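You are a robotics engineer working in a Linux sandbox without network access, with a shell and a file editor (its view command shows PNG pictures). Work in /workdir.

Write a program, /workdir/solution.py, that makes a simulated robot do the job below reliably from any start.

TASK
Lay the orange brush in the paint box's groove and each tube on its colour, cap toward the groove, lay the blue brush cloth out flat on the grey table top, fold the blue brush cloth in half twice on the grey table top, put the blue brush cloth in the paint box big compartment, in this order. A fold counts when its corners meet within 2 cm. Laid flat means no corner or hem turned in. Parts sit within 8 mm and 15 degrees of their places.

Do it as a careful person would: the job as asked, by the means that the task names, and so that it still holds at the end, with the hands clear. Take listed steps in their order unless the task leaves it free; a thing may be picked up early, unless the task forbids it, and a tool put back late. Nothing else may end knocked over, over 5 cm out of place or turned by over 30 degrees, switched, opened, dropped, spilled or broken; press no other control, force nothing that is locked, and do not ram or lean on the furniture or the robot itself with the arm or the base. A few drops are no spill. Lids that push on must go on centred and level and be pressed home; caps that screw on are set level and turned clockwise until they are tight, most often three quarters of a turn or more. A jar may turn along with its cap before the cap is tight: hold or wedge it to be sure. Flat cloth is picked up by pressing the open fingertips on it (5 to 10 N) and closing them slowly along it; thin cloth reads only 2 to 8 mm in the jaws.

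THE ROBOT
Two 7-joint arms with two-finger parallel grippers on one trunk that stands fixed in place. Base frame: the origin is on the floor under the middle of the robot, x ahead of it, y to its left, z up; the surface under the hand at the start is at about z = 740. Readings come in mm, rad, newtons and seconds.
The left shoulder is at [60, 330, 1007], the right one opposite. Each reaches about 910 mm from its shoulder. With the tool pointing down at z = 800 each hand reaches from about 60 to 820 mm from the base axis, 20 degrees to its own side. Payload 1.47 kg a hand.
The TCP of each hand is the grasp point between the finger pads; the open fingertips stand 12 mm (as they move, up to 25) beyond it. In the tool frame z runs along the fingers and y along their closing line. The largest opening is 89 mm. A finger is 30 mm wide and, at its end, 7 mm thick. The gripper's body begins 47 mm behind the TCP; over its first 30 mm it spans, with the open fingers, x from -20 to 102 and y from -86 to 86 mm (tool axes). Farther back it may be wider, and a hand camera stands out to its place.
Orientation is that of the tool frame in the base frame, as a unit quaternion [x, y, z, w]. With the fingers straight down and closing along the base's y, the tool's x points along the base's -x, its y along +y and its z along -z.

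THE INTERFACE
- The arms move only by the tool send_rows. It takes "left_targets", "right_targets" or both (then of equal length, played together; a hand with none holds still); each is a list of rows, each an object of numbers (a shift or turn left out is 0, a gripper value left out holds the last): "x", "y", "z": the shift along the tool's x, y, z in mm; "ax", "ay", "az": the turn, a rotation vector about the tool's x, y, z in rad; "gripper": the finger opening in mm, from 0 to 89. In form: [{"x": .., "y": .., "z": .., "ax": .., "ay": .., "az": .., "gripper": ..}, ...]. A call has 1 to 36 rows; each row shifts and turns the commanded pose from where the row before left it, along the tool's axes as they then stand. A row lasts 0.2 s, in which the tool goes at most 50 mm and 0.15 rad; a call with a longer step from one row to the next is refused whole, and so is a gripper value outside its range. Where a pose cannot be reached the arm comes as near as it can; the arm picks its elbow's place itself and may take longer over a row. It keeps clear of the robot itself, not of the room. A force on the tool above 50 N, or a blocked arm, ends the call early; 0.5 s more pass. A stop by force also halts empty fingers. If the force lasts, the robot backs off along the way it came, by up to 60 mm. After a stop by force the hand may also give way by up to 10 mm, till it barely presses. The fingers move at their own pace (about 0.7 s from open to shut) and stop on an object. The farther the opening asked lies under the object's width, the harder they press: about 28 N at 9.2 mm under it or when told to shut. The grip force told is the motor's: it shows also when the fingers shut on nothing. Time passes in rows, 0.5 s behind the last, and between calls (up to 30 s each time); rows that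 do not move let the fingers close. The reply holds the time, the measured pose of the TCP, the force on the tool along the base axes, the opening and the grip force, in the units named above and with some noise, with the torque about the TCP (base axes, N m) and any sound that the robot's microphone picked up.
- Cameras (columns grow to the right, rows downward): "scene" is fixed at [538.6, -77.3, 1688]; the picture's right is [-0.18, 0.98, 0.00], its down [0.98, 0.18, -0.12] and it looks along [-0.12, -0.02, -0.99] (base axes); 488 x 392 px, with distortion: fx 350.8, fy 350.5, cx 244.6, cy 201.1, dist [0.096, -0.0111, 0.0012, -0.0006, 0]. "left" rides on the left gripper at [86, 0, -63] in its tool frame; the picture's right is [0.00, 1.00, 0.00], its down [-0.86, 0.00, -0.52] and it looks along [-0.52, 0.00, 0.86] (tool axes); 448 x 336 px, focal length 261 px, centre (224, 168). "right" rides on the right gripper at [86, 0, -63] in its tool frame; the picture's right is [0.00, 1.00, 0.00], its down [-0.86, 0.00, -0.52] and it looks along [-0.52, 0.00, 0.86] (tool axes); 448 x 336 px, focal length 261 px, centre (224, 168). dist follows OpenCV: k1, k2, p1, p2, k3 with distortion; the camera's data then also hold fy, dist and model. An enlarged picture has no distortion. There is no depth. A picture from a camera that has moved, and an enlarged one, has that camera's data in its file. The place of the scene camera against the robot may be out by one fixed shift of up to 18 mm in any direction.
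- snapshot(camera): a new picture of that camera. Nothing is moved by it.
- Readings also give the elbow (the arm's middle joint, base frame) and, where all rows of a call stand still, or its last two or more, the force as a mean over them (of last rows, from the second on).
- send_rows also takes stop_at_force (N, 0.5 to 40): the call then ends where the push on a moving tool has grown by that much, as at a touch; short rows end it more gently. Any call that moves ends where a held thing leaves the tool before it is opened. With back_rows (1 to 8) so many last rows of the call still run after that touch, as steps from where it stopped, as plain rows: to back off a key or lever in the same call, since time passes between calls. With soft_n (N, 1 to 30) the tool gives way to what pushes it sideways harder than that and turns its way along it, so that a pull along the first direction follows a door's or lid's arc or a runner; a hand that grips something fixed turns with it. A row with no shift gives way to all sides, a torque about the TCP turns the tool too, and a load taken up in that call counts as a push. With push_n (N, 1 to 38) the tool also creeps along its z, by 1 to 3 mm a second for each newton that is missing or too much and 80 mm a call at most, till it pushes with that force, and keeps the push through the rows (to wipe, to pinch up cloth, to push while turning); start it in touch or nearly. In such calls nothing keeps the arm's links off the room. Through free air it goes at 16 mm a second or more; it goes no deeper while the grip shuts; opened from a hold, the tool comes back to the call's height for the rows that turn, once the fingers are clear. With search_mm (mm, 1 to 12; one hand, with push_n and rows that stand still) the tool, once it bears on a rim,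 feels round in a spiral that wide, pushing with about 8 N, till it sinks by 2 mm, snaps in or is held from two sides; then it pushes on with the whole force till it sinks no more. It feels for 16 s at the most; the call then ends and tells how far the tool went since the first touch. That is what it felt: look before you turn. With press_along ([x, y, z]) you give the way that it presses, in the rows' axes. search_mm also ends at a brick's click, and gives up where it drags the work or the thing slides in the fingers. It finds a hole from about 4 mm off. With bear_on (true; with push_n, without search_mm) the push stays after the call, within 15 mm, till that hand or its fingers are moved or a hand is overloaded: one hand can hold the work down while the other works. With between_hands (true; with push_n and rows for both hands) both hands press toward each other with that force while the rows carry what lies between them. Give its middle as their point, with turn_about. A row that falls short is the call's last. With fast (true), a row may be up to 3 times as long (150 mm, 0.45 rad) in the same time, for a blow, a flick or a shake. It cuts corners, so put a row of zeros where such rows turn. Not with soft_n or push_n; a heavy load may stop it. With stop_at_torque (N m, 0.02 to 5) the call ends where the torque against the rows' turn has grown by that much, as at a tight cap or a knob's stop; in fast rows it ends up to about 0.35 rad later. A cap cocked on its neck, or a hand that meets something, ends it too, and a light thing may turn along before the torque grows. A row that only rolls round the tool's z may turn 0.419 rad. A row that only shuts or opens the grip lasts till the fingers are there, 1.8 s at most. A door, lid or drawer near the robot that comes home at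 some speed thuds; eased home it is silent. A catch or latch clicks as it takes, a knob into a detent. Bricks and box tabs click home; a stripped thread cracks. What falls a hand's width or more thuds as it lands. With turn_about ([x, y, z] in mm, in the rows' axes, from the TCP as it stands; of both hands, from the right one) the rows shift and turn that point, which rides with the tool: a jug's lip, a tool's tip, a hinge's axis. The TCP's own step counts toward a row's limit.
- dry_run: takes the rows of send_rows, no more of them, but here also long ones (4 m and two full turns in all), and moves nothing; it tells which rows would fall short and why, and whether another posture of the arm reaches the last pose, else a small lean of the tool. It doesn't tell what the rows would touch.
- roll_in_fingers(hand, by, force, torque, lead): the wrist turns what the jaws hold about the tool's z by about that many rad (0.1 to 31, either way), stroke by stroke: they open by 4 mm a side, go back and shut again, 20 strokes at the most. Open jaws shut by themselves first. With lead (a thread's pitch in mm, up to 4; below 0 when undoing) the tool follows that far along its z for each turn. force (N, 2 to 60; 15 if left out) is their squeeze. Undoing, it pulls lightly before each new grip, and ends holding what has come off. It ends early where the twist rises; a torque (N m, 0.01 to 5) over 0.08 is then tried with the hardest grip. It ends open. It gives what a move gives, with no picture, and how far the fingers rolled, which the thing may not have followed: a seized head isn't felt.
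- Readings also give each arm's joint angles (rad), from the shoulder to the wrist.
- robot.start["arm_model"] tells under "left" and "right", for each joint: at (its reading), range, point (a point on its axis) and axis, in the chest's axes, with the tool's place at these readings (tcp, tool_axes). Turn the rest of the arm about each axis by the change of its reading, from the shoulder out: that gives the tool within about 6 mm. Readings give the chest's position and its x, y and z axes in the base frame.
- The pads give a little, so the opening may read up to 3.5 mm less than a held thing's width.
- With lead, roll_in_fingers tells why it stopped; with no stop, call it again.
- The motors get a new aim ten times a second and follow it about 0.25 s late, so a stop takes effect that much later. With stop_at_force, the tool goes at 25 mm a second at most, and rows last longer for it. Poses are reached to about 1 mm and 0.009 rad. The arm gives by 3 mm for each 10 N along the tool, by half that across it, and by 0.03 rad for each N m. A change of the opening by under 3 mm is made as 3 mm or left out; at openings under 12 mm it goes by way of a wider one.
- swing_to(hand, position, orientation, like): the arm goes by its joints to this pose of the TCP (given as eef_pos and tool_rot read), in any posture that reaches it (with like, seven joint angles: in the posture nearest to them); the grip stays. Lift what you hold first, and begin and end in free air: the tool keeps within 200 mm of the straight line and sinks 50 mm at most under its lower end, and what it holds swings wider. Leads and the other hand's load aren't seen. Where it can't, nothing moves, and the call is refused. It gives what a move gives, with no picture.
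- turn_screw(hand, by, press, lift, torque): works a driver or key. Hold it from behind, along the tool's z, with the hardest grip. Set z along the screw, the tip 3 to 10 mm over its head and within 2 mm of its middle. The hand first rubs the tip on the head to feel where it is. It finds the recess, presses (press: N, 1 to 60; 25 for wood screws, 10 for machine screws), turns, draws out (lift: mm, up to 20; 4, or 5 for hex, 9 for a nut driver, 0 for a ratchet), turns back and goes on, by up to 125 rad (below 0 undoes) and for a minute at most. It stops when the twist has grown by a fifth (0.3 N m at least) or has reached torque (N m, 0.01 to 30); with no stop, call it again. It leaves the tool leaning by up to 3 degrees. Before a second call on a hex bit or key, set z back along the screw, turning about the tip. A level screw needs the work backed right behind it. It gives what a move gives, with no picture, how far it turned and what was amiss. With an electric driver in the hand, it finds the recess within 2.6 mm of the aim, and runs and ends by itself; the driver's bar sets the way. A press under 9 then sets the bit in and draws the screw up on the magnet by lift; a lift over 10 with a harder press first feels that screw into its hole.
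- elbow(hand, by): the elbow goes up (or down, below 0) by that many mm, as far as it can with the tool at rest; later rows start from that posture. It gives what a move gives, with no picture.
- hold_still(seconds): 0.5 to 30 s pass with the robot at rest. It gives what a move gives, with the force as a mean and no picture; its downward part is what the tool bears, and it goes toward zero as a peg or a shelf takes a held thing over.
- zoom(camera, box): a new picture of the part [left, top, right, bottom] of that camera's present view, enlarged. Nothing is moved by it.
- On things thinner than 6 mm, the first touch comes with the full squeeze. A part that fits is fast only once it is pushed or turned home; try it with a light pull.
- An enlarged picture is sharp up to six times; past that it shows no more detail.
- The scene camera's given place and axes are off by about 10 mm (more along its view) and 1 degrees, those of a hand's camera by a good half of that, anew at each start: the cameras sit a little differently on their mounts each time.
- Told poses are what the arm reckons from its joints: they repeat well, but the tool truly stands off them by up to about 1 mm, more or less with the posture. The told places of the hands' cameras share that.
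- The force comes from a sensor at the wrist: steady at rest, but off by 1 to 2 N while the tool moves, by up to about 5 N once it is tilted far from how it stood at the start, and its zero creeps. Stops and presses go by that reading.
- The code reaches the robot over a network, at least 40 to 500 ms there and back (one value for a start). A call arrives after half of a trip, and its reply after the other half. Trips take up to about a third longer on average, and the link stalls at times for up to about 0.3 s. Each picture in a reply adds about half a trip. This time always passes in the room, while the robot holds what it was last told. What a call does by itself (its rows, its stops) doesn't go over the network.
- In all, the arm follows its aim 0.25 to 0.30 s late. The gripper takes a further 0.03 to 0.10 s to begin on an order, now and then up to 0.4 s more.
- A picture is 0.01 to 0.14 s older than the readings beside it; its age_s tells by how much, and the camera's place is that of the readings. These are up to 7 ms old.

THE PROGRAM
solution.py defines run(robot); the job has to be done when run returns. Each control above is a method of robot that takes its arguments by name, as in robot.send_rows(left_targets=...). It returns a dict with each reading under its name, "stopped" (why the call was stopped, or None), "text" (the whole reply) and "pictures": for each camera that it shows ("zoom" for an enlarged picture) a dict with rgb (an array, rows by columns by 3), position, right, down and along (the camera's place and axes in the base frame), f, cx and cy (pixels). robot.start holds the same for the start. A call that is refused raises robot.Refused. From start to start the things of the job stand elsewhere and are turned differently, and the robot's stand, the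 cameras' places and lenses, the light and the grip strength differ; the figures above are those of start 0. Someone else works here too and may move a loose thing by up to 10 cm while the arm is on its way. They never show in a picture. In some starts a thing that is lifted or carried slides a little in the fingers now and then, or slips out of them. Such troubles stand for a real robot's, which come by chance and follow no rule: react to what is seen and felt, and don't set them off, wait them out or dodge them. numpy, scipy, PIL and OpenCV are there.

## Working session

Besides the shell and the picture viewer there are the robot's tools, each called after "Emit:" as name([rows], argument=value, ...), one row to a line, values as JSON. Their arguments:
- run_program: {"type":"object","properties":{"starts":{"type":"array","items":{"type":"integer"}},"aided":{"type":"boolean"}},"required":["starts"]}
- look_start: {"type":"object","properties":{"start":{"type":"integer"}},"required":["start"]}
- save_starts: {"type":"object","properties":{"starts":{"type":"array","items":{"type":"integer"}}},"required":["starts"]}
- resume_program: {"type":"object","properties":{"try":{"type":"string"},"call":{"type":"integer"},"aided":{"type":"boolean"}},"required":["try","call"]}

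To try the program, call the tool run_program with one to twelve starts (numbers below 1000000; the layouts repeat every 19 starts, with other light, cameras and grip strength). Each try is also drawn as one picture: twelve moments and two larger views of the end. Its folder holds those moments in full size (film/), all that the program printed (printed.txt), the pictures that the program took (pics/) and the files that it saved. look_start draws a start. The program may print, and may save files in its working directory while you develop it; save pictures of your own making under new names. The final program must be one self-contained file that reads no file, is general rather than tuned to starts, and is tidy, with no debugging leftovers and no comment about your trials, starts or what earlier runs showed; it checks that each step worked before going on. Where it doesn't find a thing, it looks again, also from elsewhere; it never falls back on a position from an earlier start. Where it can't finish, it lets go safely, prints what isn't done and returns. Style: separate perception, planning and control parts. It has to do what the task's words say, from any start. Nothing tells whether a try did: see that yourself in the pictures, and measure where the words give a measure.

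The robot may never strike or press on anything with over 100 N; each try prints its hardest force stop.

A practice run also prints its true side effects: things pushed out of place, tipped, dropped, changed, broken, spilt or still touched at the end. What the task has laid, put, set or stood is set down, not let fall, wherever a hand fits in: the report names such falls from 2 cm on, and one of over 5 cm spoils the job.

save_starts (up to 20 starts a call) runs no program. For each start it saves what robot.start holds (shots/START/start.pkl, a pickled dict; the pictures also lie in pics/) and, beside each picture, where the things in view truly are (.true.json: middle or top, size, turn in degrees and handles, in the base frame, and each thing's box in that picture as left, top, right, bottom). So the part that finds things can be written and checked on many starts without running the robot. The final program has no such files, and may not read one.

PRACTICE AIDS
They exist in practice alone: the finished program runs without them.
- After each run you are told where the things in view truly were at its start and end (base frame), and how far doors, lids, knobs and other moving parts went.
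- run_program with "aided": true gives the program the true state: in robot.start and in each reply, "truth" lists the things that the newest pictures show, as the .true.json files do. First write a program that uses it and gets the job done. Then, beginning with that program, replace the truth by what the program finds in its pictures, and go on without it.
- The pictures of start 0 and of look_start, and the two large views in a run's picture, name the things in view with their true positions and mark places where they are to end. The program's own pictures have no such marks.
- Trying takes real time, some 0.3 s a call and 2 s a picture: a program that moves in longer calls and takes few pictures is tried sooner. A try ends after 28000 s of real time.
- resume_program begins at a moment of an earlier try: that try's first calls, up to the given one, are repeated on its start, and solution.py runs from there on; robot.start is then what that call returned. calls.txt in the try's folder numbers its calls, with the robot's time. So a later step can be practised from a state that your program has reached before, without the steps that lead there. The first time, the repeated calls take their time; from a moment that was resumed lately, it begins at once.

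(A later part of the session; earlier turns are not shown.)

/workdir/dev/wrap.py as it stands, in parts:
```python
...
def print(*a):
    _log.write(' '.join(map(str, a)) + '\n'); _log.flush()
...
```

Emit:
run_program(starts=[100,101,102,103,104,105,106,107,108,109,110,111], aided=true)

```text
start 100: the program ran to its end; ended at 370 s after 184 calls; force stops 0; side effects: none; picture: runs/020_start100/film.png
truly, at the start (base frame, mm): white small tube middle [548.0, 246.0, 754.0], turned -90.0 degrees; yellow small tube middle [444.0, 114.0, 754.0], turned 90.0 degrees; red small tube middle [548.0, 115.0, 754.0], turned 90.0 degrees; green small tube middle [444.0, 246.0, 754.0], turned -90.0 degrees; blue small tube middle [496.0, 114.0, 754.0], turned 90.0 degrees; black small tube middle [496.0, 246.0, 754.0], turned -90.0 degrees; orange brush middle [589.0, 181.0, 752.0], turned -90.0 degrees; blue brush cloth middle [745.0, 186.0, 745.0], its own corners [[542.0, 306.0, 762.0], [589.0, 16.0, 757.0], [943.0, 66.0, 741.0], [894.0, 364.0, 741.0]], 100% lying open; grey table top top [573.0, -270.0, 740.0], turned 90.0 degrees; paint box big compartment top [512.0, 180.0, 746.0], turned -90.0 degrees; paint box middle [438.0, 180.0, 753.0], turned -90.0 degrees; canvas key middle [389.0, 419.0, 759.0], turned -180.0 degrees; canvas key middle [337.0, 419.0, 759.0], turned -180.0 degrees; canvas key middle [441.0, 419.0, 759.0], turned -180.0 degrees; canvas key middle [493.0, 419.0, 759.0], turned -180.0 degrees; key rest middle [415.0, 455.0, 748.0], turned -90.0 degrees
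truly, at the end (base frame, mm): white small tube middle [324.0, 288.0, 754.0], turned -4.0 degrees; yellow small tube middle [326.0, 245.0, 754.0], turned 0.0 degrees; red small tube middle [325.0, 202.0, 754.0], turned 1.0 degrees; green small tube middle [324.0, 159.0, 754.0], turned 0.0 degrees; blue small tube middle [325.0, 116.0, 754.0], turned 3.0 degrees; black small tube middle [323.0, 76.0, 754.0], turned 5.0 degrees; orange brush middle [397.0, 180.0, 752.0], turned -90.0 degrees; blue brush cloth middle [515.0, 186.0, 752.0], its own corners [[427.0, 127.0, 751.0], [431.0, 116.0, 747.0], [430.0, 119.0, 748.0], [429.0, 108.0, 749.0]], 27% lying open; grey table top top [573.0, -270.0, 740.0], turned 90.0 degrees; paint box big compartment top [512.0, 181.0, 746.0], turned -90.0 degrees; canvas key middle [337.0, 499.0, 759.0], turned -180.0 degrees; canvas key middle [389.0, 499.0, 759.0], turned -180.0 degrees; canvas key middle [441.0, 499.0, 759.0], turned -180.0 degrees; folded t-shirt middle [385.0, -693.0, 771.0], turned -89.0 degrees; canvas key middle [337.0, 419.0, 759.0], turned -180.0 degrees; canvas key middle [389.0, 419.0, 759.0], turned -180.0 degrees

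start 101: the program ran to its end; ended at 358 s after 179 calls; force stops 0; side effects: none; picture: runs/020_start101/film.png
truly, at the start (base frame, mm): white small tube middle [548.0, 246.0, 754.0], turned -90.0 degrees; yellow small tube middle [444.0, 114.0, 754.0], turned 90.0 degrees; red small tube middle [548.0, 114.0, 754.0], turned 90.0 degrees; green small tube middle [444.0, 246.0, 754.0], turned -90.0 degrees; blue small tube middle [496.0, 114.0, 754.0], turned 90.0 degrees; black small tube middle [496.0, 246.0, 754.0], turned -90.0 degrees; blue brush cloth middle [738.0, 120.0, 745.0], its own corners [[575.0, 291.0, 748.0], [542.0, 3.0, 741.0], [900.0, -44.0, 741.0], [925.0, 257.0, 741.0]], 100% lying open; grey table top top [573.0, -270.0, 740.0], turned 90.0 degrees; paint box big compartment top [512.0, 180.0, 746.0], turned -90.0 degrees; canvas key middle [493.0, 419.0, 759.0], turned -180.0 degrees; canvas key middle [441.0, 419.0, 759.0], turned -180.0 degrees; canvas key middle [389.0, 419.0, 759.0], turned -180.0 degrees; key rest middle [415.0, 455.0, 748.0], turned -90.0 degrees; canvas key middle [493.0, 499.0, 759.0], turned 180.0 degrees; canvas key middle [337.0, 419.0, 759.0], turned -180.0 degrees; paint box middle [438.0, 180.0, 753.0], turned -90.0 degrees
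truly, at the end (base frame, mm): white small tube middle [325.0, 290.0, 754.0], turned -2.0 degrees; yellow small tube middle [324.0, 246.0, 754.0], turned 0.0 degrees; red small tube middle [323.0, 206.0, 754.0], turned 1.0 degrees; green small tube middle [326.0, 163.0, 754.0], turned 4.0 degrees; blue small tube middle [324.0, 119.0, 754.0], turned 4.0 degrees; black small tube middle [326.0, 76.0, 754.0], turned 3.0 degrees; orange brush middle [398.0, 182.0, 752.0], turned -90.0 degrees; blue brush cloth middle [523.0, 194.0, 752.0], its own corners [[429.0, 137.0, 750.0], [443.0, 119.0, 747.0], [440.0, 122.0, 748.0], [438.0, 119.0, 750.0]], 26% lying open; grey table top top [573.0, -270.0, 740.0], turned 90.0 degrees; paint box big compartment top [512.0, 180.0, 746.0], turned -90.0 degrees; canvas key middle [337.0, 499.0, 759.0], turned 180.0 degrees; canvas key middle [389.0, 499.0, 759.0], turned 180.0 degrees; folded t-shirt middle [385.0, -693.0, 771.0], turned -89.0 degrees; canvas key middle [441.0, 499.0, 759.0], turned 180.0 degrees; canvas key middle [337.0, 419.0, 759.0], turned -180.0 degrees; canvas key middle [389.0, 419.0, 759.0], turned -180.0 degrees

start 102: the program ran to its end; ended at 360 s after 179 calls; force stops 0; side effects: none; picture: runs/020_start102/film.png
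truly, at the start (base frame, mm): white small tube middle [548.0, 246.0, 754.0], turned -90.0 degrees; yellow small tube middle [444.0, 114.0, 754.0], turned 90.0 degrees; red small tube middle [548.0, 114.0, 754.0], turned 90.0 degrees; green small tube middle [444.0, 246.0, 754.0], turned -90.0 degrees; blue small tube middle [496.0, 114.0, 754.0], turned 90.0 degrees; black small tube middle [496.0, 246.0, 754.0], turned -90.0 degrees; orange brush middle [589.0, 180.0, 752.0], turned -90.0 degrees; blue brush cloth middle [762.0, 202.0, 745.0], its own corners [[553.0, 308.0, 766.0], [617.0, 20.0, 754.0], [949.0, 104.0, 762.0], [902.0, 383.0, 741.0]], 98% lying open; grey table top top [572.0, -270.0, 740.0], turned 90.0 degrees; paint box big compartment top [512.0, 180.0, 746.0], turned -90.0 degrees; paint box middle [438.0, 180.0, 753.0], turned -90.0 degrees; canvas key middle [441.0, 419.0, 759.0], turned -180.0 degrees; canvas key middle [493.0, 419.0, 759.0], turned -180.0 degrees; canvas key middle [389.0, 419.0, 759.0], turned -180.0 degrees; key rest middle [415.0, 455.0, 748.0], turned -90.0 degrees; canvas key middle [441.0, 499.0, 759.0], turned 180.0 degrees
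truly, at the end (base frame, mm): white small tube middle [326.0, 288.0, 754.0], turned -3.0 degrees; yellow small tube middle [324.0, 246.0, 754.0], turned 0.0 degrees; red small tube middle [325.0, 199.0, 754.0], turned -1.0 degrees; green small tube middle [323.0, 159.0, 754.0], turned 1.0 degrees; blue small tube middle [324.0, 118.0, 754.0], turned 4.0 degrees; black small tube middle [325.0, 73.0, 754.0], turned 4.0 degrees; orange brush middle [398.0, 178.0, 752.0], turned -90.0 degrees; blue brush cloth middle [513.0, 200.0, 751.0], its own corners [[404.0, 165.0, 759.0], [428.0, 135.0, 747.0], [425.0, 138.0, 748.0], [416.0, 136.0, 747.0]], 28% lying open; grey table top top [572.0, -270.0, 740.0], turned 90.0 degrees; paint box big compartment top [512.0, 180.0, 746.0], turned -90.0 degrees; canvas key middle [337.0, 499.0, 759.0], turned 180.0 degrees; canvas key middle [389.0, 499.0, 759.0], turned 180.0 degrees; canvas key middle [441.0, 499.0, 759.0], turned 180.0 degrees; folded t-shirt middle [385.0, -693.0, 771.0], turned -89.0 degrees; canvas key middle [337.0, 419.0, 759.0], turned -180.0 degrees; canvas key middle [389.0, 419.0, 759.0], turned -180.0 degrees

start 103: the program ran to its end; ended at 437 s after 181 calls; force stops 0; side effects: none; picture: runs/020_start103/film.png
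truly, at the start (base frame, mm): white small tube middle [548.0, 296.0, 754.0], turned -90.0 degrees; yellow small tube middle [444.0, 164.0, 754.0], turned 90.0 degrees; red small tube middle [548.0, 164.0, 754.0], turned 90.0 degrees; green small tube middle [444.0, 296.0, 754.0], turned -90.0 degrees; blue small tube middle [496.0, 164.0, 754.0], turned 90.0 degrees; black small tube middle [496.0, 296.0, 754.0], turned -90.0 degrees; orange brush middle [589.0, 230.0, 752.0], turned -90.0 degrees; blue brush cloth middle [721.0, 163.0, 746.0], its own corners [[533.0, 304.0, 771.0], [544.0, 17.0, 741.0], [907.0, 25.0, 741.0], [884.0, 327.0, 741.0]], 100% lying open; grey table top top [573.0, -220.0, 740.0], turned 90.0 degrees; paint box big compartment top [512.0, 230.0, 746.0], turned -90.0 degrees; canvas key middle [441.0, 469.0, 759.0], turned -180.0 degrees; canvas key middle [493.0, 469.0, 759.0], turned -180.0 degrees; canvas key middle [389.0, 469.0, 759.0], turned -180.0 degrees; key rest middle [415.0, 505.0, 748.0], turned -90.0 degrees; paint box middle [438.0, 230.0, 753.0], turned -90.0 degrees; canvas key middle [441.0, 549.0, 759.0], turned 180.0 degrees
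truly, at the end (base frame, mm): white small tube middle [324.0, 338.0, 754.0], turned -3.0 degrees; yellow small tube middle [323.0, 295.0, 754.0], turned 0.0 degrees; red small tube middle [322.0, 251.0, 754.0], turned 1.0 degrees; green small tube middle [325.0, 209.0, 754.0], turned -1.0 degrees; blue small tube middle [323.0, 167.0, 754.0], turned 3.0 degrees; black small tube middle [326.0, 126.0, 754.0], turned 4.0 degrees; orange brush middle [399.0, 227.0, 752.0], turned -90.0 degrees; blue brush cloth middle [522.0, 242.0, 751.0], its own corners [[421.0, 191.0, 749.0], [443.0, 170.0, 747.0], [440.0, 170.0, 749.0], [437.0, 166.0, 750.0]], 26% lying open; grey table top top [573.0, -220.0, 740.0], turned 90.0 degrees; paint box big compartment top [512.0, 230.0, 746.0], turned -90.0 degrees; canvas key middle [337.0, 549.0, 759.0], turned 180.0 degrees; canvas key middle [389.0, 549.0, 759.0], turned 180.0 degrees; folded t-shirt middle [385.0, -643.0, 771.0], turned -89.0 degrees; canvas key middle [337.0, 469.0, 759.0], turned -180.0 degrees; canvas key middle [389.0, 469.0, 759.0], turned -180.0 degrees; canvas key middle [441.0, 549.0, 759.0], turned 180.0 degrees

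start 104: the program ran to its end; ended at 413 s after 195 calls; force stops 0; side effects: none; picture: runs/020_start104/film.png
truly, at the start (base frame, mm): white small tube middle [548.0, 246.0, 754.0], turned -90.0 degrees; yellow small tube middle [444.0, 114.0, 754.0], turned 90.0 degrees; red small tube middle [548.0, 114.0, 754.0], turned 90.0 degrees; green small tube middle [444.0, 246.0, 754.0], turned -90.0 degrees; blue small tube middle [496.0, 114.0, 754.0], turned 90.0 degrees; black small tube middle [496.0, 246.0, 754.0], turned -90.0 degrees; blue brush cloth middle [726.0, 150.0, 746.0], its own corners [[528.0, 278.0, 756.0], [560.0, -7.0, 741.0], [920.0, 25.0, 741.0], [879.0, 324.0, 741.0]], 100% lying open; grey table top top [573.0, -270.0, 740.0], turned 90.0 degrees; paint box big compartment top [512.0, 180.0, 746.0], turned -90.0 degrees; paint box middle [438.0, 180.0, 753.0], turned -90.0 degrees; canvas key middle [389.0, 419.0, 759.0], turned -180.0 degrees; canvas key middle [337.0, 419.0, 759.0], turned -180.0 degrees; canvas key middle [441.0, 419.0, 759.0], turned -180.0 degrees; canvas key middle [493.0, 419.0, 759.0], turned -180.0 degrees; key rest middle [415.0, 455.0, 748.0], turned -90.0 degrees; canvas key middle [389.0, 499.0, 759.0], turned 180.0 degrees
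truly, at the end (base frame, mm): white small tube middle [322.0, 283.0, 754.0], turned -6.0 degrees; yellow small tube middle [326.0, 241.0, 754.0], turned -5.0 degrees; red small tube middle [325.0, 199.0, 754.0], turned -4.0 degrees; green small tube middle [324.0, 160.0, 754.0], turned 1.0 degrees; blue small tube middle [325.0, 117.0, 754.0], turned 3.0 degrees; black small tube middle [324.0, 75.0, 754.0], turned 5.0 degrees; orange brush middle [399.0, 178.0, 752.0], turned -90.0 degrees; blue brush cloth middle [514.0, 188.0, 752.0], its own corners [[421.0, 134.0, 750.0], [434.0, 114.0, 747.0], [431.0, 115.0, 748.0], [430.0, 111.0, 750.0]], 27% lying open; grey table top top [573.0, -270.0, 740.0], turned 90.0 degrees; paint box big compartment top [512.0, 180.0, 746.0], turned -90.0 degrees; canvas key middle [337.0, 499.0, 759.0], turned 180.0 degrees; canvas key middle [389.0, 499.0, 759.0], turned 180.0 degrees; canvas key middle [441.0, 499.0, 759.0], turned 180.0 degrees; folded t-shirt middle [385.0, -693.0, 771.0], turned -89.0 degrees; canvas key middle [337.0, 419.0, 759.0], turned -180.0 degrees; canvas key middle [389.0, 419.0, 759.0], turned -180.0 degrees

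start 105: the program ran to its end; ended at 388 s after 179 calls; force stops 0; side effects: none; picture: runs/020_start105/film.png
truly, at the start (base frame, mm): white small tube middle [548.0, 246.0, 754.0], turned -90.0 degrees; yellow small tube middle [444.0, 114.0, 754.0], turned 90.0 degrees; red small tube middle [548.0, 115.0, 754.0], turned 90.0 degrees; green small tube middle [444.0, 246.0, 754.0], turned -90.0 degrees; blue small tube middle [496.0, 114.0, 754.0], turned 90.0 degrees; black small tube middle [496.0, 246.0, 754.0], turned -90.0 degrees; orange brush middle [589.0, 181.0, 752.0], turned -90.0 degrees; blue brush cloth middle [764.0, 137.0, 744.0], its own corners [[617.0, 311.0, 760.0], [573.0, 25.0, 748.0], [930.0, -21.0, 741.0], [922.0, 274.0, 741.0]], 94% lying open; grey table top top [573.0, -270.0, 740.0], turned 90.0 degrees; paint box big compartment top [512.0, 180.0, 746.0], turned -90.0 degrees; paint box middle [438.0, 180.0, 753.0], turned -90.0 degrees; canvas key middle [389.0, 419.0, 759.0], turned -180.0 degrees; canvas key middle [337.0, 419.0, 759.0], turned -180.0 degrees; canvas key middle [441.0, 419.0, 759.0], turned -180.0 degrees; canvas key middle [493.0, 419.0, 759.0], turned -180.0 degrees; key rest middle [415.0, 455.0, 748.0], turned -90.0 degrees
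truly, at the end (base frame, mm): white small tube middle [325.0, 288.0, 754.0], turned -3.0 degrees; yellow small tube middle [326.0, 246.0, 754.0], turned 0.0 degrees; red small tube middle [324.0, 202.0, 754.0], turned -1.0 degrees; green small tube middle [324.0, 159.0, 754.0], turned 0.0 degrees; blue small tube middle [323.0, 116.0, 754.0], turned 2.0 degrees; black small tube middle [324.0, 75.0, 754.0], turned 4.0 degrees; orange brush middle [397.0, 180.0, 752.0], turned -90.0 degrees; blue brush cloth middle [515.0, 192.0, 752.0], its own corners [[418.0, 141.0, 750.0], [433.0, 124.0, 747.0], [429.0, 125.0, 748.0], [421.0, 122.0, 748.0]], 26% lying open; grey table top top [573.0, -270.0, 740.0], turned 90.0 degrees; paint box big compartment top [512.0, 181.0, 746.0], turned -90.0 degrees; canvas key middle [337.0, 499.0, 759.0], turned -180.0 degrees; canvas key middle [389.0, 499.0, 759.0], turned -180.0 degrees; folded t-shirt middle [385.0, -693.0, 771.0], turned -89.0 degrees; canvas key middle [441.0, 499.0, 759.0], turned -180.0 degrees; canvas key middle [337.0, 419.0, 759.0], turned -180.0 degrees; canvas key middle [389.0, 419.0, 759.0], turned -180.0 degrees

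start 106: the program ran to its end; ended at 453 s after 191 calls; force stops 0; side effects: none; picture: runs/020_start106/film.png
truly, at the start (base frame, mm): white small tube middle [548.0, 246.0, 754.0], turned -90.0 degrees; yellow small tube middle [444.0, 114.0, 754.0], turned 90.0 degrees; red small tube middle [548.0, 114.0, 754.0], turned 90.0 degrees; green small tube middle [444.0, 246.0, 754.0], turned -90.0 degrees; blue small tube middle [496.0, 114.0, 754.0], turned 90.0 degrees; black small tube middle [496.0, 246.0, 754.0], turned -90.0 degrees; orange brush middle [589.0, 180.0, 752.0], turned -90.0 degrees; blue brush cloth middle [758.0, 188.0, 745.0], its own corners [[555.0, 304.0, 762.0], [613.0, 12.0, 763.0], [921.0, 68.0, 741.0], [907.0, 365.0, 741.0]], 96% lying open; grey table top top [573.0, -270.0, 740.0], turned 90.0 degrees; paint box big compartment top [512.0, 180.0, 746.0], turned -90.0 degrees; canvas key middle [493.0, 419.0, 759.0], turned -180.0 degrees; canvas key middle [441.0, 419.0, 759.0], turned -180.0 degrees; canvas key middle [389.0, 419.0, 759.0], turned -180.0 degrees; key rest middle [415.0, 455.0, 748.0], turned -90.0 degrees; canvas key middle [337.0, 419.0, 759.0], turned -180.0 degrees; canvas key middle [493.0, 499.0, 759.0], turned 180.0 degrees
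truly, at the end (base frame, mm): white small tube middle [326.0, 287.0, 754.0], turned -2.0 degrees; yellow small tube middle [325.0, 246.0, 754.0], turned 1.0 degrees; red small tube middle [325.0, 203.0, 754.0], turned -1.0 degrees; green small tube middle [325.0, 158.0, 754.0], turned 0.0 degrees; blue small tube middle [325.0, 119.0, 754.0], turned 2.0 degrees; black small tube middle [324.0, 78.0, 754.0], turned 6.0 degrees; orange brush middle [398.0, 181.0, 752.0], turned -91.0 degrees; blue brush cloth middle [526.0, 193.0, 752.0], its own corners [[431.0, 143.0, 750.0], [446.0, 121.0, 747.0], [442.0, 123.0, 748.0], [438.0, 117.0, 749.0]], 25% lying open; grey table top top [573.0, -270.0, 740.0], turned 90.0 degrees; paint box big compartment top [512.0, 180.0, 746.0], turned -90.0 degrees; canvas key middle [337.0, 499.0, 759.0], turned 180.0 degrees; canvas key middle [389.0, 499.0, 759.0], turned 180.0 degrees; folded t-shirt middle [385.0, -693.0, 771.0], turned -89.0 degrees; canvas key middle [441.0, 499.0, 759.0], turned 180.0 degrees; canvas key middle [337.0, 419.0, 759.0], turned -180.0 degrees; canvas key middle [389.0, 419.0, 759.0], turned -180.0 degrees

start 107: the program ran to its end; ended at 414 s after 196 calls; force stops 0; side effects: none; picture: runs/020_start107/film.png
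truly, at the start (base frame, mm): white small tube middle [548.0, 246.0, 754.0], turned -90.0 degrees; yellow small tube middle [444.0, 114.0, 754.0], turned 90.0 degrees; red small tube middle [548.0, 115.0, 754.0], turned 90.0 degrees; green small tube middle [444.0, 246.0, 754.0], turned -90.0 degrees; blue small tube middle [496.0, 114.0, 754.0], turned 90.0 degrees; black small tube middle [496.0, 246.0, 754.0], turned -90.0 degrees; blue brush cloth middle [730.0, 127.0, 746.0], its own corners [[560.0, 292.0, 754.0], [538.0, 4.0, 741.0], [897.0, -32.0, 741.0], [912.0, 270.0, 741.0]], 100% lying open; grey table top top [573.0, -270.0, 740.0], turned 90.0 degrees; paint box big compartment top [512.0, 180.0, 746.0], turned -90.0 degrees; canvas key middle [389.0, 419.0, 759.0], turned -180.0 degrees; canvas key middle [441.0, 419.0, 759.0], turned -180.0 degrees; canvas key middle [337.0, 419.0, 759.0], turned -180.0 degrees; canvas key middle [493.0, 419.0, 759.0], turned -180.0 degrees; key rest middle [415.0, 455.0, 748.0], turned -90.0 degrees; paint box middle [438.0, 180.0, 753.0], turned -90.0 degrees; canvas key middle [389.0, 499.0, 759.0], turned -180.0 degrees
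truly, at the end (base frame, mm): white small tube middle [325.0, 285.0, 754.0], turned -5.0 degrees; yellow small tube middle [323.0, 242.0, 754.0], turned -4.0 degrees; red small tube middle [325.0, 199.0, 754.0], turned -3.0 degrees; green small tube middle [324.0, 161.0, 754.0], turned 1.0 degrees; blue small tube middle [324.0, 119.0, 754.0], turned 4.0 degrees; black small tube middle [325.0, 77.0, 754.0], turned 5.0 degrees; orange brush middle [397.0, 179.0, 752.0], turned -91.0 degrees; blue brush cloth middle [523.0, 195.0, 752.0], its own corners [[433.0, 138.0, 751.0], [443.0, 122.0, 747.0], [440.0, 122.0, 749.0], [439.0, 116.0, 750.0]], 26% lying open; grey table top top [573.0, -270.0, 740.0], turned 90.0 degrees; paint box big compartment top [512.0, 180.0, 746.0], turned -90.0 degrees; canvas key middle [337.0, 499.0, 759.0], turned -180.0 degrees; canvas key middle [389.0, 499.0, 759.0], turned -180.0 degrees; canvas key middle [441.0, 499.0, 759.0], turned -180.0 degrees; folded t-shirt middle [385.0, -693.0, 771.0], turned -89.0 degrees; canvas key middle [337.0, 419.0, 759.0], turned -180.0 degrees; canvas key middle [389.0, 419.0, 759.0], turned -180.0 degrees

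start 108: the program ran to its end; ended at 418 s after 205 calls; force stops 0; side effects: none; picture: runs/020_start108/film.png
truly, at the start (base frame, mm): white small tube middle [548.0, 246.0, 754.0], turned -90.0 degrees; yellow small tube middle [444.0, 114.0, 754.0], turned 90.0 degrees; red small tube middle [548.0, 114.0, 754.0], turned 90.0 degrees; green small tube middle [444.0, 246.0, 754.0], turned -90.0 degrees; blue small tube middle [496.0, 114.0, 754.0], turned 90.0 degrees; black small tube middle [496.0, 246.0, 754.0], turned -90.0 degrees; blue brush cloth middle [715.0, 198.0, 747.0], its own corners [[534.0, 343.0, 739.0], [535.0, 58.0, 749.0], [889.0, 47.0, 741.0], [892.0, 349.0, 741.0]], 100% lying open; grey table top top [573.0, -270.0, 740.0], turned 90.0 degrees; paint box big compartment top [512.0, 180.0, 746.0], turned -90.0 degrees; canvas key middle [441.0, 419.0, 759.0], turned -180.0 degrees; canvas key middle [389.0, 419.0, 759.0], turned -180.0 degrees; canvas key middle [493.0, 419.0, 759.0], turned -180.0 degrees; canvas key middle [337.0, 419.0, 759.0], turned -180.0 degrees; paint box middle [438.0, 180.0, 753.0], turned -90.0 degrees; key rest middle [415.0, 455.0, 748.0], turned -90.0 degrees; canvas key middle [441.0, 499.0, 759.0], turned 180.0 degrees
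truly, at the end (base frame, mm): white small tube middle [326.0, 287.0, 754.0], turned -4.0 degrees; yellow small tube middle [325.0, 245.0, 754.0], turned 0.0 degrees; red small tube middle [325.0, 203.0, 754.0], turned 0.0 degrees; green small tube middle [325.0, 159.0, 754.0], turned 0.0 degrees; blue small tube middle [325.0, 119.0, 754.0], turned 4.0 degrees; black small tube middle [325.0, 77.0, 754.0], turned 5.0 degrees; orange brush middle [398.0, 177.0, 752.0], turned -90.0 degrees; blue brush cloth middle [519.0, 193.0, 752.0], its own corners [[424.0, 140.0, 750.0], [441.0, 120.0, 747.0], [435.0, 121.0, 748.0], [433.0, 116.0, 750.0]], 27% lying open; grey table top top [573.0, -270.0, 740.0], turned 90.0 degrees; paint box big compartment top [512.0, 180.0, 746.0], turned -90.0 degrees; canvas key middle [337.0, 499.0, 759.0], turned 180.0 degrees; canvas key middle [389.0, 499.0, 759.0], turned 180.0 degrees; folded t-shirt middle [385.0, -693.0, 771.0], turned -89.0 degrees; canvas key middle [441.0, 499.0, 759.0], turned 180.0 degrees; canvas key middle [337.0, 419.0, 759.0], turned -180.0 degrees; canvas key middle [389.0, 419.0, 759.0], turned -180.0 degrees

start 109: the program ran to its end; ended at 404 s after 178 calls; force stops 0; side effects: none; picture: runs/020_start109/film.png
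truly, at the start (base frame, mm): white small tube middle [548.0, 246.0, 754.0], turned -90.0 degrees; yellow small tube middle [444.0, 114.0, 754.0], turned 90.0 degrees; red small tube middle [548.0, 114.0, 754.0], turned 90.0 degrees; green small tube middle [444.0, 246.0, 754.0], turned -90.0 degrees; blue small tube middle [496.0, 114.0, 754.0], turned 90.0 degrees; black small tube middle [496.0, 246.0, 754.0], turned -90.0 degrees; blue brush cloth middle [734.0, 163.0, 746.0], its own corners [[571.0, 338.0, 769.0], [539.0, 44.0, 770.0], [892.0, -7.0, 741.0], [925.0, 294.0, 741.0]], 100% lying open; grey table top top [572.0, -270.0, 740.0], turned 90.0 degrees; paint box big compartment top [512.0, 180.0, 746.0], turned -90.0 degrees; canvas key middle [441.0, 419.0, 759.0], turned -180.0 degrees; canvas key middle [389.0, 419.0, 759.0], turned -180.0 degrees; canvas key middle [493.0, 419.0, 759.0], turned -180.0 degrees; canvas key middle [337.0, 419.0, 759.0], turned -180.0 degrees; paint box middle [438.0, 180.0, 753.0], turned -90.0 degrees; key rest middle [415.0, 455.0, 748.0], turned -90.0 degrees; canvas key middle [441.0, 499.0, 759.0], turned 180.0 degrees
truly, at the end (base frame, mm): white small tube middle [324.0, 286.0, 754.0], turned -2.0 degrees; yellow small tube middle [323.0, 243.0, 754.0], turned -1.0 degrees; red small tube middle [323.0, 198.0, 754.0], turned -4.0 degrees; green small tube middle [325.0, 158.0, 754.0], turned 0.0 degrees; blue small tube middle [325.0, 119.0, 754.0], turned 5.0 degrees; black small tube middle [326.0, 75.0, 754.0], turned 4.0 degrees; orange brush middle [395.0, 177.0, 752.0], turned -90.0 degrees; blue brush cloth middle [517.0, 193.0, 753.0], its own corners [[428.0, 139.0, 751.0], [429.0, 129.0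, 747.0], [429.0, 127.0, 749.0], [433.0, 115.0, 748.0]], 27% lying open; grey table top top [572.0, -270.0, 740.0], turned 90.0 degrees; paint box big compartment top [512.0, 180.0, 746.0], turned -90.0 degrees; canvas key middle [337.0, 499.0, 759.0], turned 180.0 degrees; canvas key middle [389.0, 499.0, 759.0], turned 180.0 degrees; canvas key middle [441.0, 499.0, 759.0], turned 180.0 degrees; folded t-shirt middle [385.0, -693.0, 771.0], turned -89.0 degrees; canvas key middle [337.0, 419.0, 759.0], turned -180.0 degrees; canvas key middle [389.0, 419.0, 759.0], turned -180.0 degrees

start 110: the program ran to its end; ended at 450 s after 204 calls; force stops 0; side effects: none; picture: runs/020_start110/film.png
truly, at the start (base frame, mm): white small tube middle [548.0, 246.0, 754.0], turned -90.0 degrees; yellow small tube middle [444.0, 114.0, 754.0], turned 90.0 degrees; red small tube middle [548.0, 115.0, 754.0], turned 90.0 degrees; green small tube middle [444.0, 246.0, 754.0], turned -90.0 degrees; blue small tube middle [496.0, 114.0, 754.0], turned 90.0 degrees; black small tube middle [496.0, 246.0, 754.0], turned -90.0 degrees; orange brush middle [589.0, 181.0, 752.0], turned -90.0 degrees; blue brush cloth middle [751.0, 108.0, 744.0], its own corners [[571.0, 260.0, 750.0], [567.0, -32.0, 741.0], [931.0, -39.0, 741.0], [923.0, 264.0, 741.0]], 100% lying open; grey table top top [573.0, -270.0, 740.0], turned 90.0 degrees; paint box big compartment top [512.0, 180.0, 746.0], turned -90.0 degrees; canvas key middle [441.0, 419.0, 759.0], turned -180.0 degrees; canvas key middle [389.0, 419.0, 759.0], turned -180.0 degrees; canvas key middle [493.0, 419.0, 759.0], turned -180.0 degrees; paint box middle [438.0, 180.0, 753.0], turned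 -90.0 degrees; canvas key middle [337.0, 419.0, 759.0], turned -180.0 degrees; key rest middle [415.0, 455.0, 748.0], turned -90.0 degrees
truly, at the end (base frame, mm): white small tube middle [324.0, 288.0, 754.0], turned -4.0 degrees; yellow small tube middle [324.0, 246.0, 754.0], turned 0.0 degrees; red small tube middle [325.0, 203.0, 754.0], turned -1.0 degrees; green small tube middle [321.0, 158.0, 754.0], turned -1.0 degrees; blue small tube middle [324.0, 116.0, 754.0], turned 2.0 degrees; black small tube middle [322.0, 76.0, 754.0], turned 4.0 degrees; orange brush middle [398.0, 182.0, 752.0], turned -91.0 degrees; blue brush cloth middle [516.0, 192.0, 752.0], its own corners [[424.0, 139.0, 750.0], [438.0, 119.0, 747.0], [430.0, 120.0, 748.0], [430.0, 113.0, 749.0]], 27% lying open; grey table top top [573.0, -270.0, 740.0], turned 90.0 degrees; paint box big compartment top [512.0, 180.0, 746.0], turned -90.0 degrees; canvas key middle [337.0, 499.0, 759.0], turned -180.0 degrees; canvas key middle [389.0, 499.0, 759.0], turned -180.0 degrees; folded t-shirt middle [385.0, -693.0, 771.0], turned -89.0 degrees; canvas key middle [441.0, 499.0, 759.0], turned -180.0 degrees; canvas key middle [337.0, 419.0, 759.0], turned -180.0 degrees; canvas key middle [389.0, 419.0, 759.0], turned -180.0 degrees

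start 111: the program ran to its end; ended at 415 s after 181 calls; force stops 0; side effects: none; picture: runs/020_start111/film.png
truly, at the start (base frame, mm): white small tube middle [548.0, 296.0, 754.0], turned -90.0 degrees; yellow small tube middle [444.0, 164.0, 754.0], turned 90.0 degrees; red small tube middle [548.0, 164.0, 754.0], turned 90.0 degrees; green small tube middle [444.0, 296.0, 754.0], turned -90.0 degrees; blue small tube middle [496.0, 164.0, 754.0], turned 90.0 degrees; black small tube middle [496.0, 296.0, 754.0], turned -90.0 degrees; orange brush middle [589.0, 230.0, 752.0], turned -90.0 degrees; blue brush cloth middle [749.0, 227.0, 745.0], its own corners [[552.0, 357.0, 766.0], [586.0, 65.0, 754.0], [941.0, 98.0, 741.0], [905.0, 398.0, 741.0]], 100% lying open; grey table top top [572.0, -220.0, 740.0], turned 90.0 degrees; paint box big compartment top [512.0, 230.0, 746.0], turned -90.0 degrees; long stretcher bar middle [275.0, 810.0, 757.0], turned 90.0 degrees; canvas key middle [337.0, 549.0, 759.0], turned 180.0 degrees; canvas key middle [389.0, 549.0, 759.0], turned 180.0 degrees; canvas key middle [441.0, 549.0, 759.0], turned 180.0 degrees; canvas key middle [337.0, 469.0, 759.0], turned -180.0 degrees; canvas key middle [389.0, 469.0, 759.0], turned -180.0 degrees
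truly, at the end (base frame, mm): white small tube middle [325.0, 336.0, 754.0], turned -5.0 degrees; yellow small tube middle [325.0, 292.0, 754.0], turned -4.0 degrees; red small tube middle [325.0, 248.0, 754.0], turned -3.0 degrees; green small tube middle [325.0, 209.0, 754.0], turned 0.0 degrees; blue small tube middle [324.0, 170.0, 754.0], turned 5.0 degrees; black small tube middle [323.0, 125.0, 754.0], turned 5.0 degrees; orange brush middle [399.0, 229.0, 752.0], turned -90.0 degrees; blue brush cloth middle [519.0, 243.0, 753.0], its own corners [[434.0, 186.0, 752.0], [435.0, 176.0, 747.0], [429.0, 176.0, 748.0], [434.0, 163.0, 748.0]], 26% lying open; grey table top top [572.0, -220.0, 740.0], turned 90.0 degrees; paint box big compartment top [512.0, 230.0, 746.0], turned -90.0 degrees; canvas key middle [337.0, 549.0, 759.0], turned 180.0 degrees; canvas key middle [389.0, 549.0, 759.0], turned 180.0 degrees; folded t-shirt middle [385.0, -643.0, 771.0], turned -89.0 degrees; canvas key middle [337.0, 469.0, 759.0], turned -180.0 degrees; canvas key middle [389.0, 469.0, 759.0], turned -180.0 degrees; canvas key middle [441.0, 549.0, 759.0], turned 180.0 degrees
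```

```bash
cd /workdir; cat > dev/rs.py <<'E'
import sys,glob,re,ast,math
import numpy as np
def runs(pre): return sorted(glob.glob(f'runs/{pre}_start*'),key=lambda d:int(d.split('start')[1]))
for d in runs(sys.argv[1]):
    L=open(d+'/log.txt').read().split('\n'); out=[]; tag=''; I=None; notes=[]
    for l in L:
        if ' PIC ' in l: tag=l.split()[-1]
        if l.startswith('CAL'): out.append('cal'+l.split()[-1])
        if l.startswith('PINCH'): out.append('o'+l.split()[-1])
        if l.startswith(('NOTE','Stopped','CRASH','   STOP')): notes.append(l.strip()[:60].replace('NOTE ','').replace('not still there','nst'))
        if 'SWING' in l: notes.append('swing '+l.split()[3])
        if l.startswith('TRUE'):
            C=np.array(ast.literal_eval(l[5:l.index(']]')+2].strip()),float); op=l[l.index(']]')+2:].split()[1]
            if 'lay_flat' in tag and 'reach' not in tag:
                o=np.argsort(C[:,0]); I=np.r_[o[:2][np.argsort(-C[o[:2],1])],o[2:][np.argsort(C[o[2:],1])]]; flat=op; n=0
            elif I is not None and ('see_cloth-fold-' in tag or 'see_cloth-put_in_box' in tag):
                D=C[I]; f=lambda a,b:','.join(str(int(x)) for x in (D[a]-D[b]).round())
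                if np.linalg.norm(D[0]-D[1])>150: out.append(f'flat{flat} | L {f(3,0)} R {f(2,1)} |')
                else: out.append(f'NL {f(0,1)} FL {f(3,1)} FR {f(2,1)} max {max(np.linalg.norm(a-b) for a in D for b in D):.0f} |')
    j=[abs(float(x)) for l in L for x in re.findall(r'j=\[ *(-?[\d.]+)',l)]
    print(d.split('start')[1],' '.join(out),f'j1 {max(j)}',f'short {sum("SHORT" in l for l in L)}',notes)
E
python dev/rs.py 020
```

```text
100 cal0.69 o2.4 o2.4 flat1.0 | L 2,-2,12 R -2,4,4 | o7.6 NL -2,-3,3 FL -3,-10,0 FR -2,4,1 max 14 | o12.0 NL -4,11,4 FL -2,-8,2 FR -1,3,1 max 19 | j1 2.4 short 0 ['swing right', 'nst left', 'swing left', 'nst right']
101 cal0.67 o2.5 o2.5 flat1.0 | L 3,-6,13 R -2,3,12 | o8.3 NL -7,0,4 FL -8,-6,2 FR -5,2,1 max 10 | o3.6 NL -14,18,3 FL -5,0,3 FR -3,3,1 max 23 | j1 2.4 short 0 ['swing right', 'nst left', 'STOP stopped in row 6 (left hand): the force on the tool cha']
102 cal0.74 o2.6 o2.6 flat1.0 | L 2,-6,15 R -3,2,3 | o7.7 NL -5,-1,4 FL -9,-7,0 FR -3,2,1 max 11 | o4.8 NL -24,30,12 FL -12,1,0 FR -3,3,1 max 40 | j1 2.3 short 0 ['swing right', 'nst left', 'nst right']
103 cal0.81 o2.5 o2.5 flat1.0 | L 2,-4,11 R -3,-1,2 | o8.4 NL -2,-10,4 FL -2,-16,1 FR -2,-1,1 max 16 | o9.1 NL -22,21,2 FL -6,-4,3 FR -3,0,2 max 30 | j1 2.3 short 0 ['swing right']
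104 cal0.69 o2.4 o2.4 flat1.0 | L 1,-1,10 R -4,1,3 | o6.7 NL -3,-10,3 FL -5,-16,0 FR -4,0,1 max 17 | o3.1 o11.3 NL -13,20,3 FL -4,-3,3 FR -3,1,1 max 25 | j1 2.5 short 0 ['swing right', 'nst right', 'STOP stopped in row 6 (left hand): the force on the tool cha', 'swing left']
105 cal0.72 o2.9 o2.3 flat1.0 | L 1,-3,12 R -6,4,2 | o6.5 NL -13,1,2 FL -14,-4,0 FR -5,3,1 max 15 | o4.0 NL -15,17,3 FL -12,-2,1 FR -4,1,1 max 23 | j1 2.3 short 0 ['swing right', 'nst left']
106 cal0.67 o2.3 o2.3 flat1.0 | L -1,-4,11 R -5,3,3 | o7.5 NL -2,-7,3 FL -7,-12,0 FR -5,2,1 max 14 | o3.2 o3.5 NL -15,22,3 FL -8,-4,2 FR -4,2,1 max 27 | j1 2.3 short 0 ['swing right', 'nst left', 'STOP stopped in row 6 (left hand): the force on the tool cha']
107 cal0.71 o2.4 o2.4 flat1.0 | L -1,-1,12 R -5,1,3 | o8.0 NL 2,-5,4 FL -2,-13,0 FR -4,1,1 max 14 | o3.2 o3.6 NL -10,16,4 FL -4,-6,3 FR -3,0,2 max 23 | j1 2.3 short 0 ['swing right', 'nst left', 'STOP stopped in row 6 (left hand): the force on the tool cha']
108 cal0.76 o2.4 o2.4 flat1.0 | L -2,-2,8 R -7,3,0 | o6.6 NL 1,-10,6 FL -5,-16,0 FR -7,3,0 max 19 | o3.1 o3.5 NL -17,20,3 FL -8,-4,3 FR -6,1,1 max 26 | j1 2.3 short 0 ['swing right', 'nst right', 'STOP stopped in row 6 (left hand): the force on the tool cha', 'STOP stopped in row 6 (left hand): the force on the tool cha']
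109 cal0.65 o2.6 o2.6 flat1.0 | L -5,-4,11 R 1,-2,2 | o5.1 NL 23,-22,5 FL 14,-29,0 FR 0,-1,2 max 32 | o3.5 NL -1,10,4 FL 4,-14,1 FR 0,-2,2 max 25 | j1 2.4 short 0 ['swing right', 'nst left', 'STOP stopped in row 6 (left hand): the force on the tool cha', 'STOP stopped in row 6 (left hand): the force on the tool cha']
110 cal0.83 o2.5 o2.5 flat1.0 | L -3,-1,12 R -10,2,0 | o5.5 NL 0,-10,7 FL -7,-15,0 FR -10,2,0 max 17 | o3.5 NL -14,20,3 FL -8,-6,2 FR -8,1,1 max 27 | j1 2.3 short 0 ['swing right', 'nst left', 'STOP stopped in row 9 (left hand): the held thing left the t']
111 cal0.75 o2.5 o2.5 flat1.0 | L -9,-5,11 R -5,0,3 | o5.9 NL 22,-19,5 FL 9,-29,0 FR -5,-1,2 max 33 | o3.6 NL -1,10,5 FL -1,-13,1 FR -6,0,1 max 23 | j1 2.5 short 0 ['swing right', 'nst left', 'swing left']
```

```bash
cd /workdir && python dev/cv.py 020 'left_see_cloth-put_in_box' -1 4 125 150 0.8
```

```text
(no output)
```

View /workdir/v/a.png

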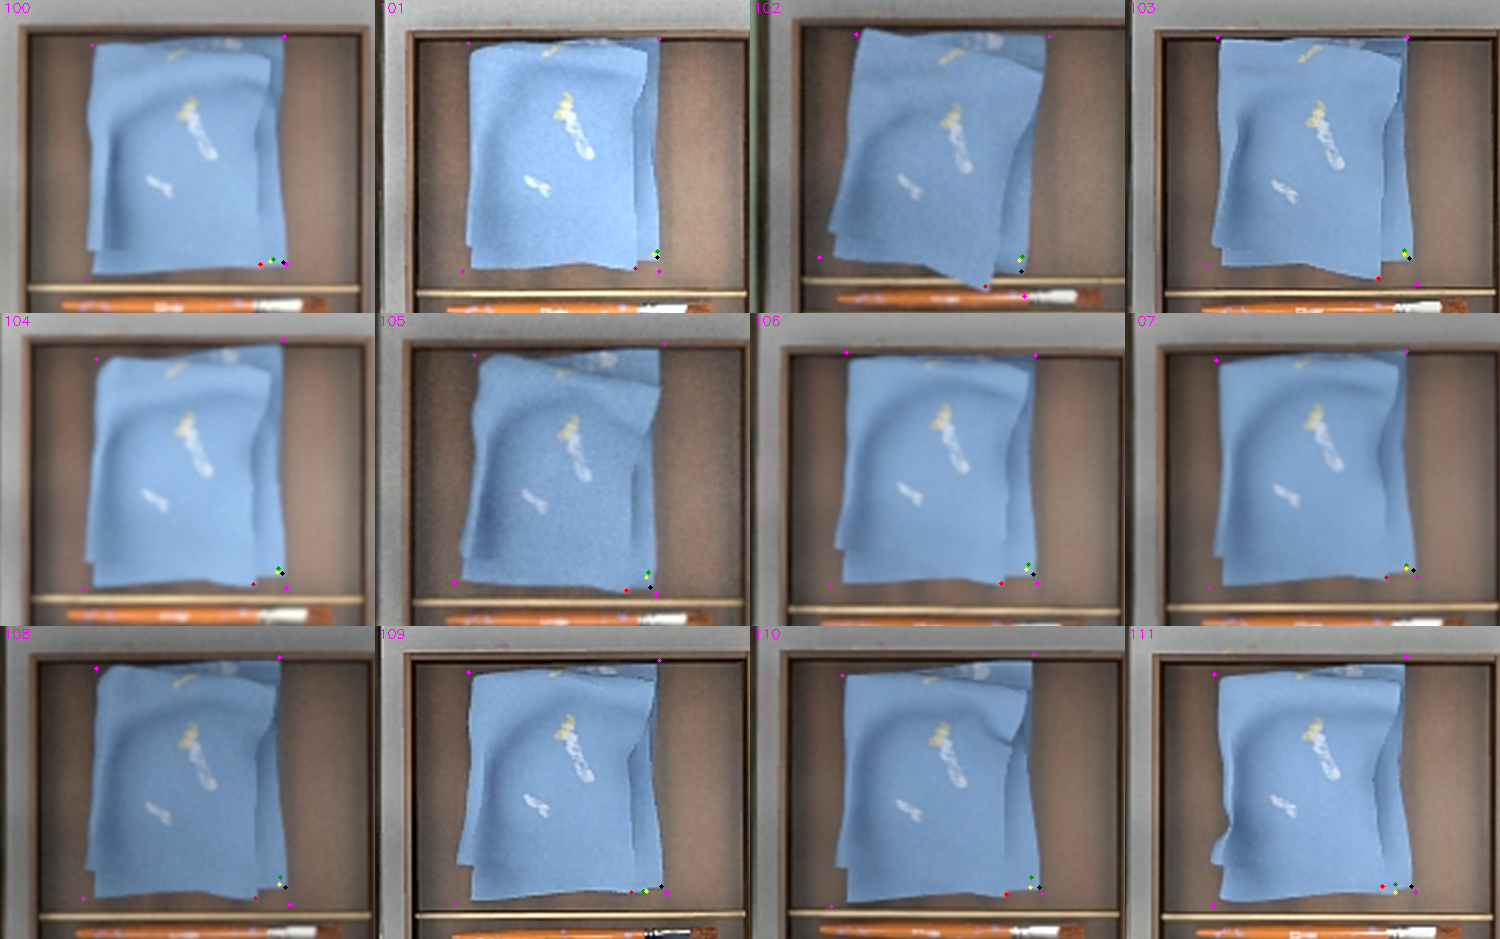

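```bash
cd /workdir && python dev/cv.py 020 'right_see_cloth-fold-fold_twice' -1 6 112 100 0.8; grep -B1 -h "STOP" runs/020_start*/log.txt | grep -v "^--" | sed -E "s/, /,/g; s/ +/ /g" | cut -c1-150 | head -24; grep -h SWING runs/020_start*/log.txt | sed -E "s/'//g; s/, /,/g" | cut -c1-130 | sort -k4,5 | awk 'NR%3==0'
```

```text
[45] t=101.5 move/go/lay l [398.0,166.4,781.0] F=[-0.5,-0.1,0.8] o=11.9 j=[ 0.5 0.1 -0.1]
 STOP stopped in row 6 (left hand): the force on the tool changed by as much as was asked; the commanded pose now lies on the row's line,as far a
[94] t=197.5 move/go/lay l [340.2,239.6,781.8] F=[0.1,0.3,0.0] o=26.9 j=[ 0.7 -0.2 -0.4]
 STOP stopped in row 6 (left hand): the force on the tool changed by as much as was asked; the commanded pose now lies on the row's line,as far a
[57] t=144.2 move/go/lay l [398.1,151.5,780.3] F=[-0.5,0.1,1.1] o=11.6 j=[ 0.6 0.1 -0.1]
 STOP stopped in row 6 (left hand): the force on the tool changed by as much as was asked; the commanded pose now lies on the row's line,as far a
[45] t=107.5 move/go/lay l [398.6,151.8,780.7] F=[0.0,0.0,0.5] o=11.6 j=[ 0.6 0.1 -0.1]
 STOP stopped in row 6 (left hand): the force on the tool changed by as much as was asked; the commanded pose now lies on the row's line,as far a
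[46] t=103.3 move/go/take l [587.0,168.6,782.8] F=[-0.1,0.3,0.2] o=19.2 j=[ 0.5 0.5 -0.2]
 STOP stopped in row 6 (left hand): the force on the tool changed by as much as was asked; the commanded pose now lies on the row's line,as far a
[93] t=189.2 move/go/lay l [341.9,120.1,782.3] F=[-0.1,0.4,0.7] o=25.9 j=[ 0.8 -0. -0.1]
 STOP stopped in row 6 (left hand): the force on the tool changed by as much as was asked; the commanded pose now lies on the row's line,as far a
[46] t=114.9 move/go/lay l [398.6,165.3,781.1] F=[-0.5,0.4,0.8] o=12.2 j=[ 0.7 0.1 -0.2]
 STOP stopped in row 6 (left hand): the force on the tool changed by as much as was asked; the commanded pose now lies on the row's line,as far a
[118] t=255.5 move/go/lay l [324.8,158.3,781.9] F=[-0.3,0.0,0.7] o=26.9 j=[ 0.2 -0.1 0.4]
 STOP stopped in row 6 (left hand): the force on the tool changed by as much as was asked; the commanded pose now lies on the row's line,as far a
[74] t=163.0 move/go/lay l [386.7,125.3,809.2] F=[0.3,-0.2,-0.2] o=17.5 j=[0.5 0. 0. ]
 STOP stopped in row 9 (left hand): the held thing left the tool; the commanded pose is now the measured one
[190] SWING swing_to left [travel,look_down,see_cloth,put_in_box] [0.475,-0.501,-0.01,2.15,-0.286,1.016,0.557] None
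[9] SWING swing_to right [travel,rest,look_down,approach_box] [-0.288,-0.44,-0.356,2.342,-0.161,1.218,-2.129] None
[9] SWING swing_to right [travel,rest,look_down,approach_box] [-0.29,-0.44,-0.356,2.342,-0.159,1.22,-2.128] None
[9] SWING swing_to right [travel,rest,look_down,approach_box] [-0.291,-0.438,-0.356,2.34,-0.159,1.222,-2.124] None
[9] SWING swing_to right [travel,rest,look_down,approach_box] [-0.298,-0.442,-0.349,2.346,-0.159,1.218,-2.114] None
```

View /workdir/v/a.png

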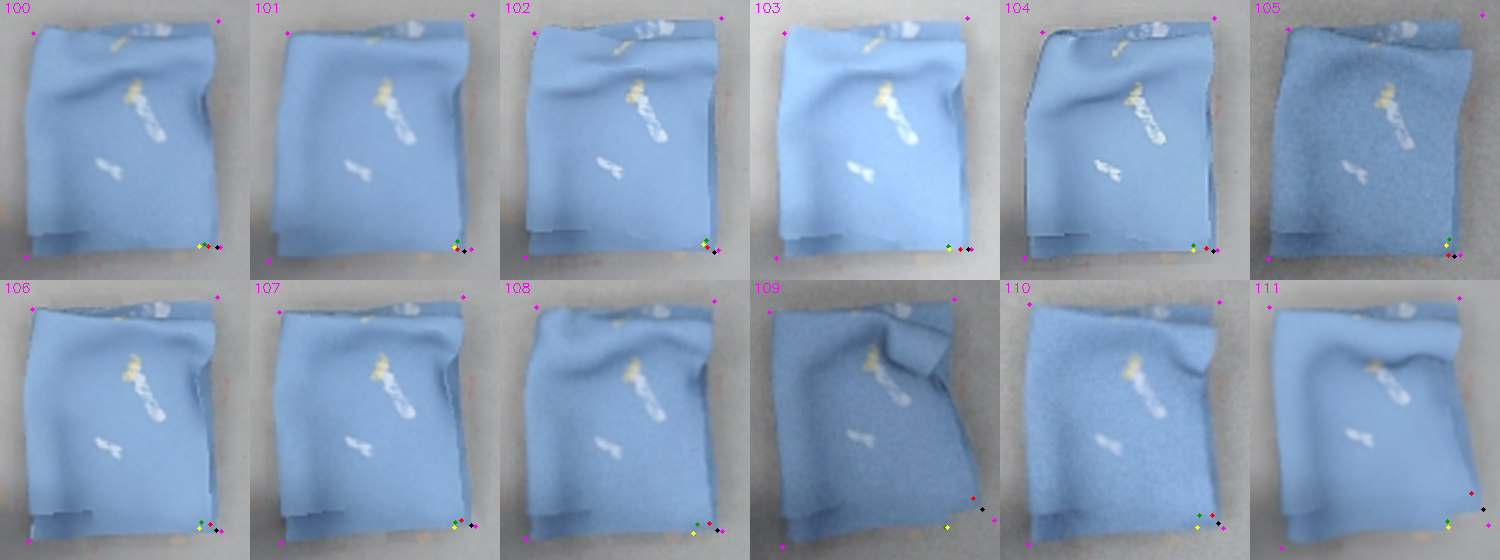

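```bash
cd /workdir && python dev/cv.py 020 'right_see_cloth-fold-fold_twice' 0 4 115 170 0.9
```

```text
(no output)
```

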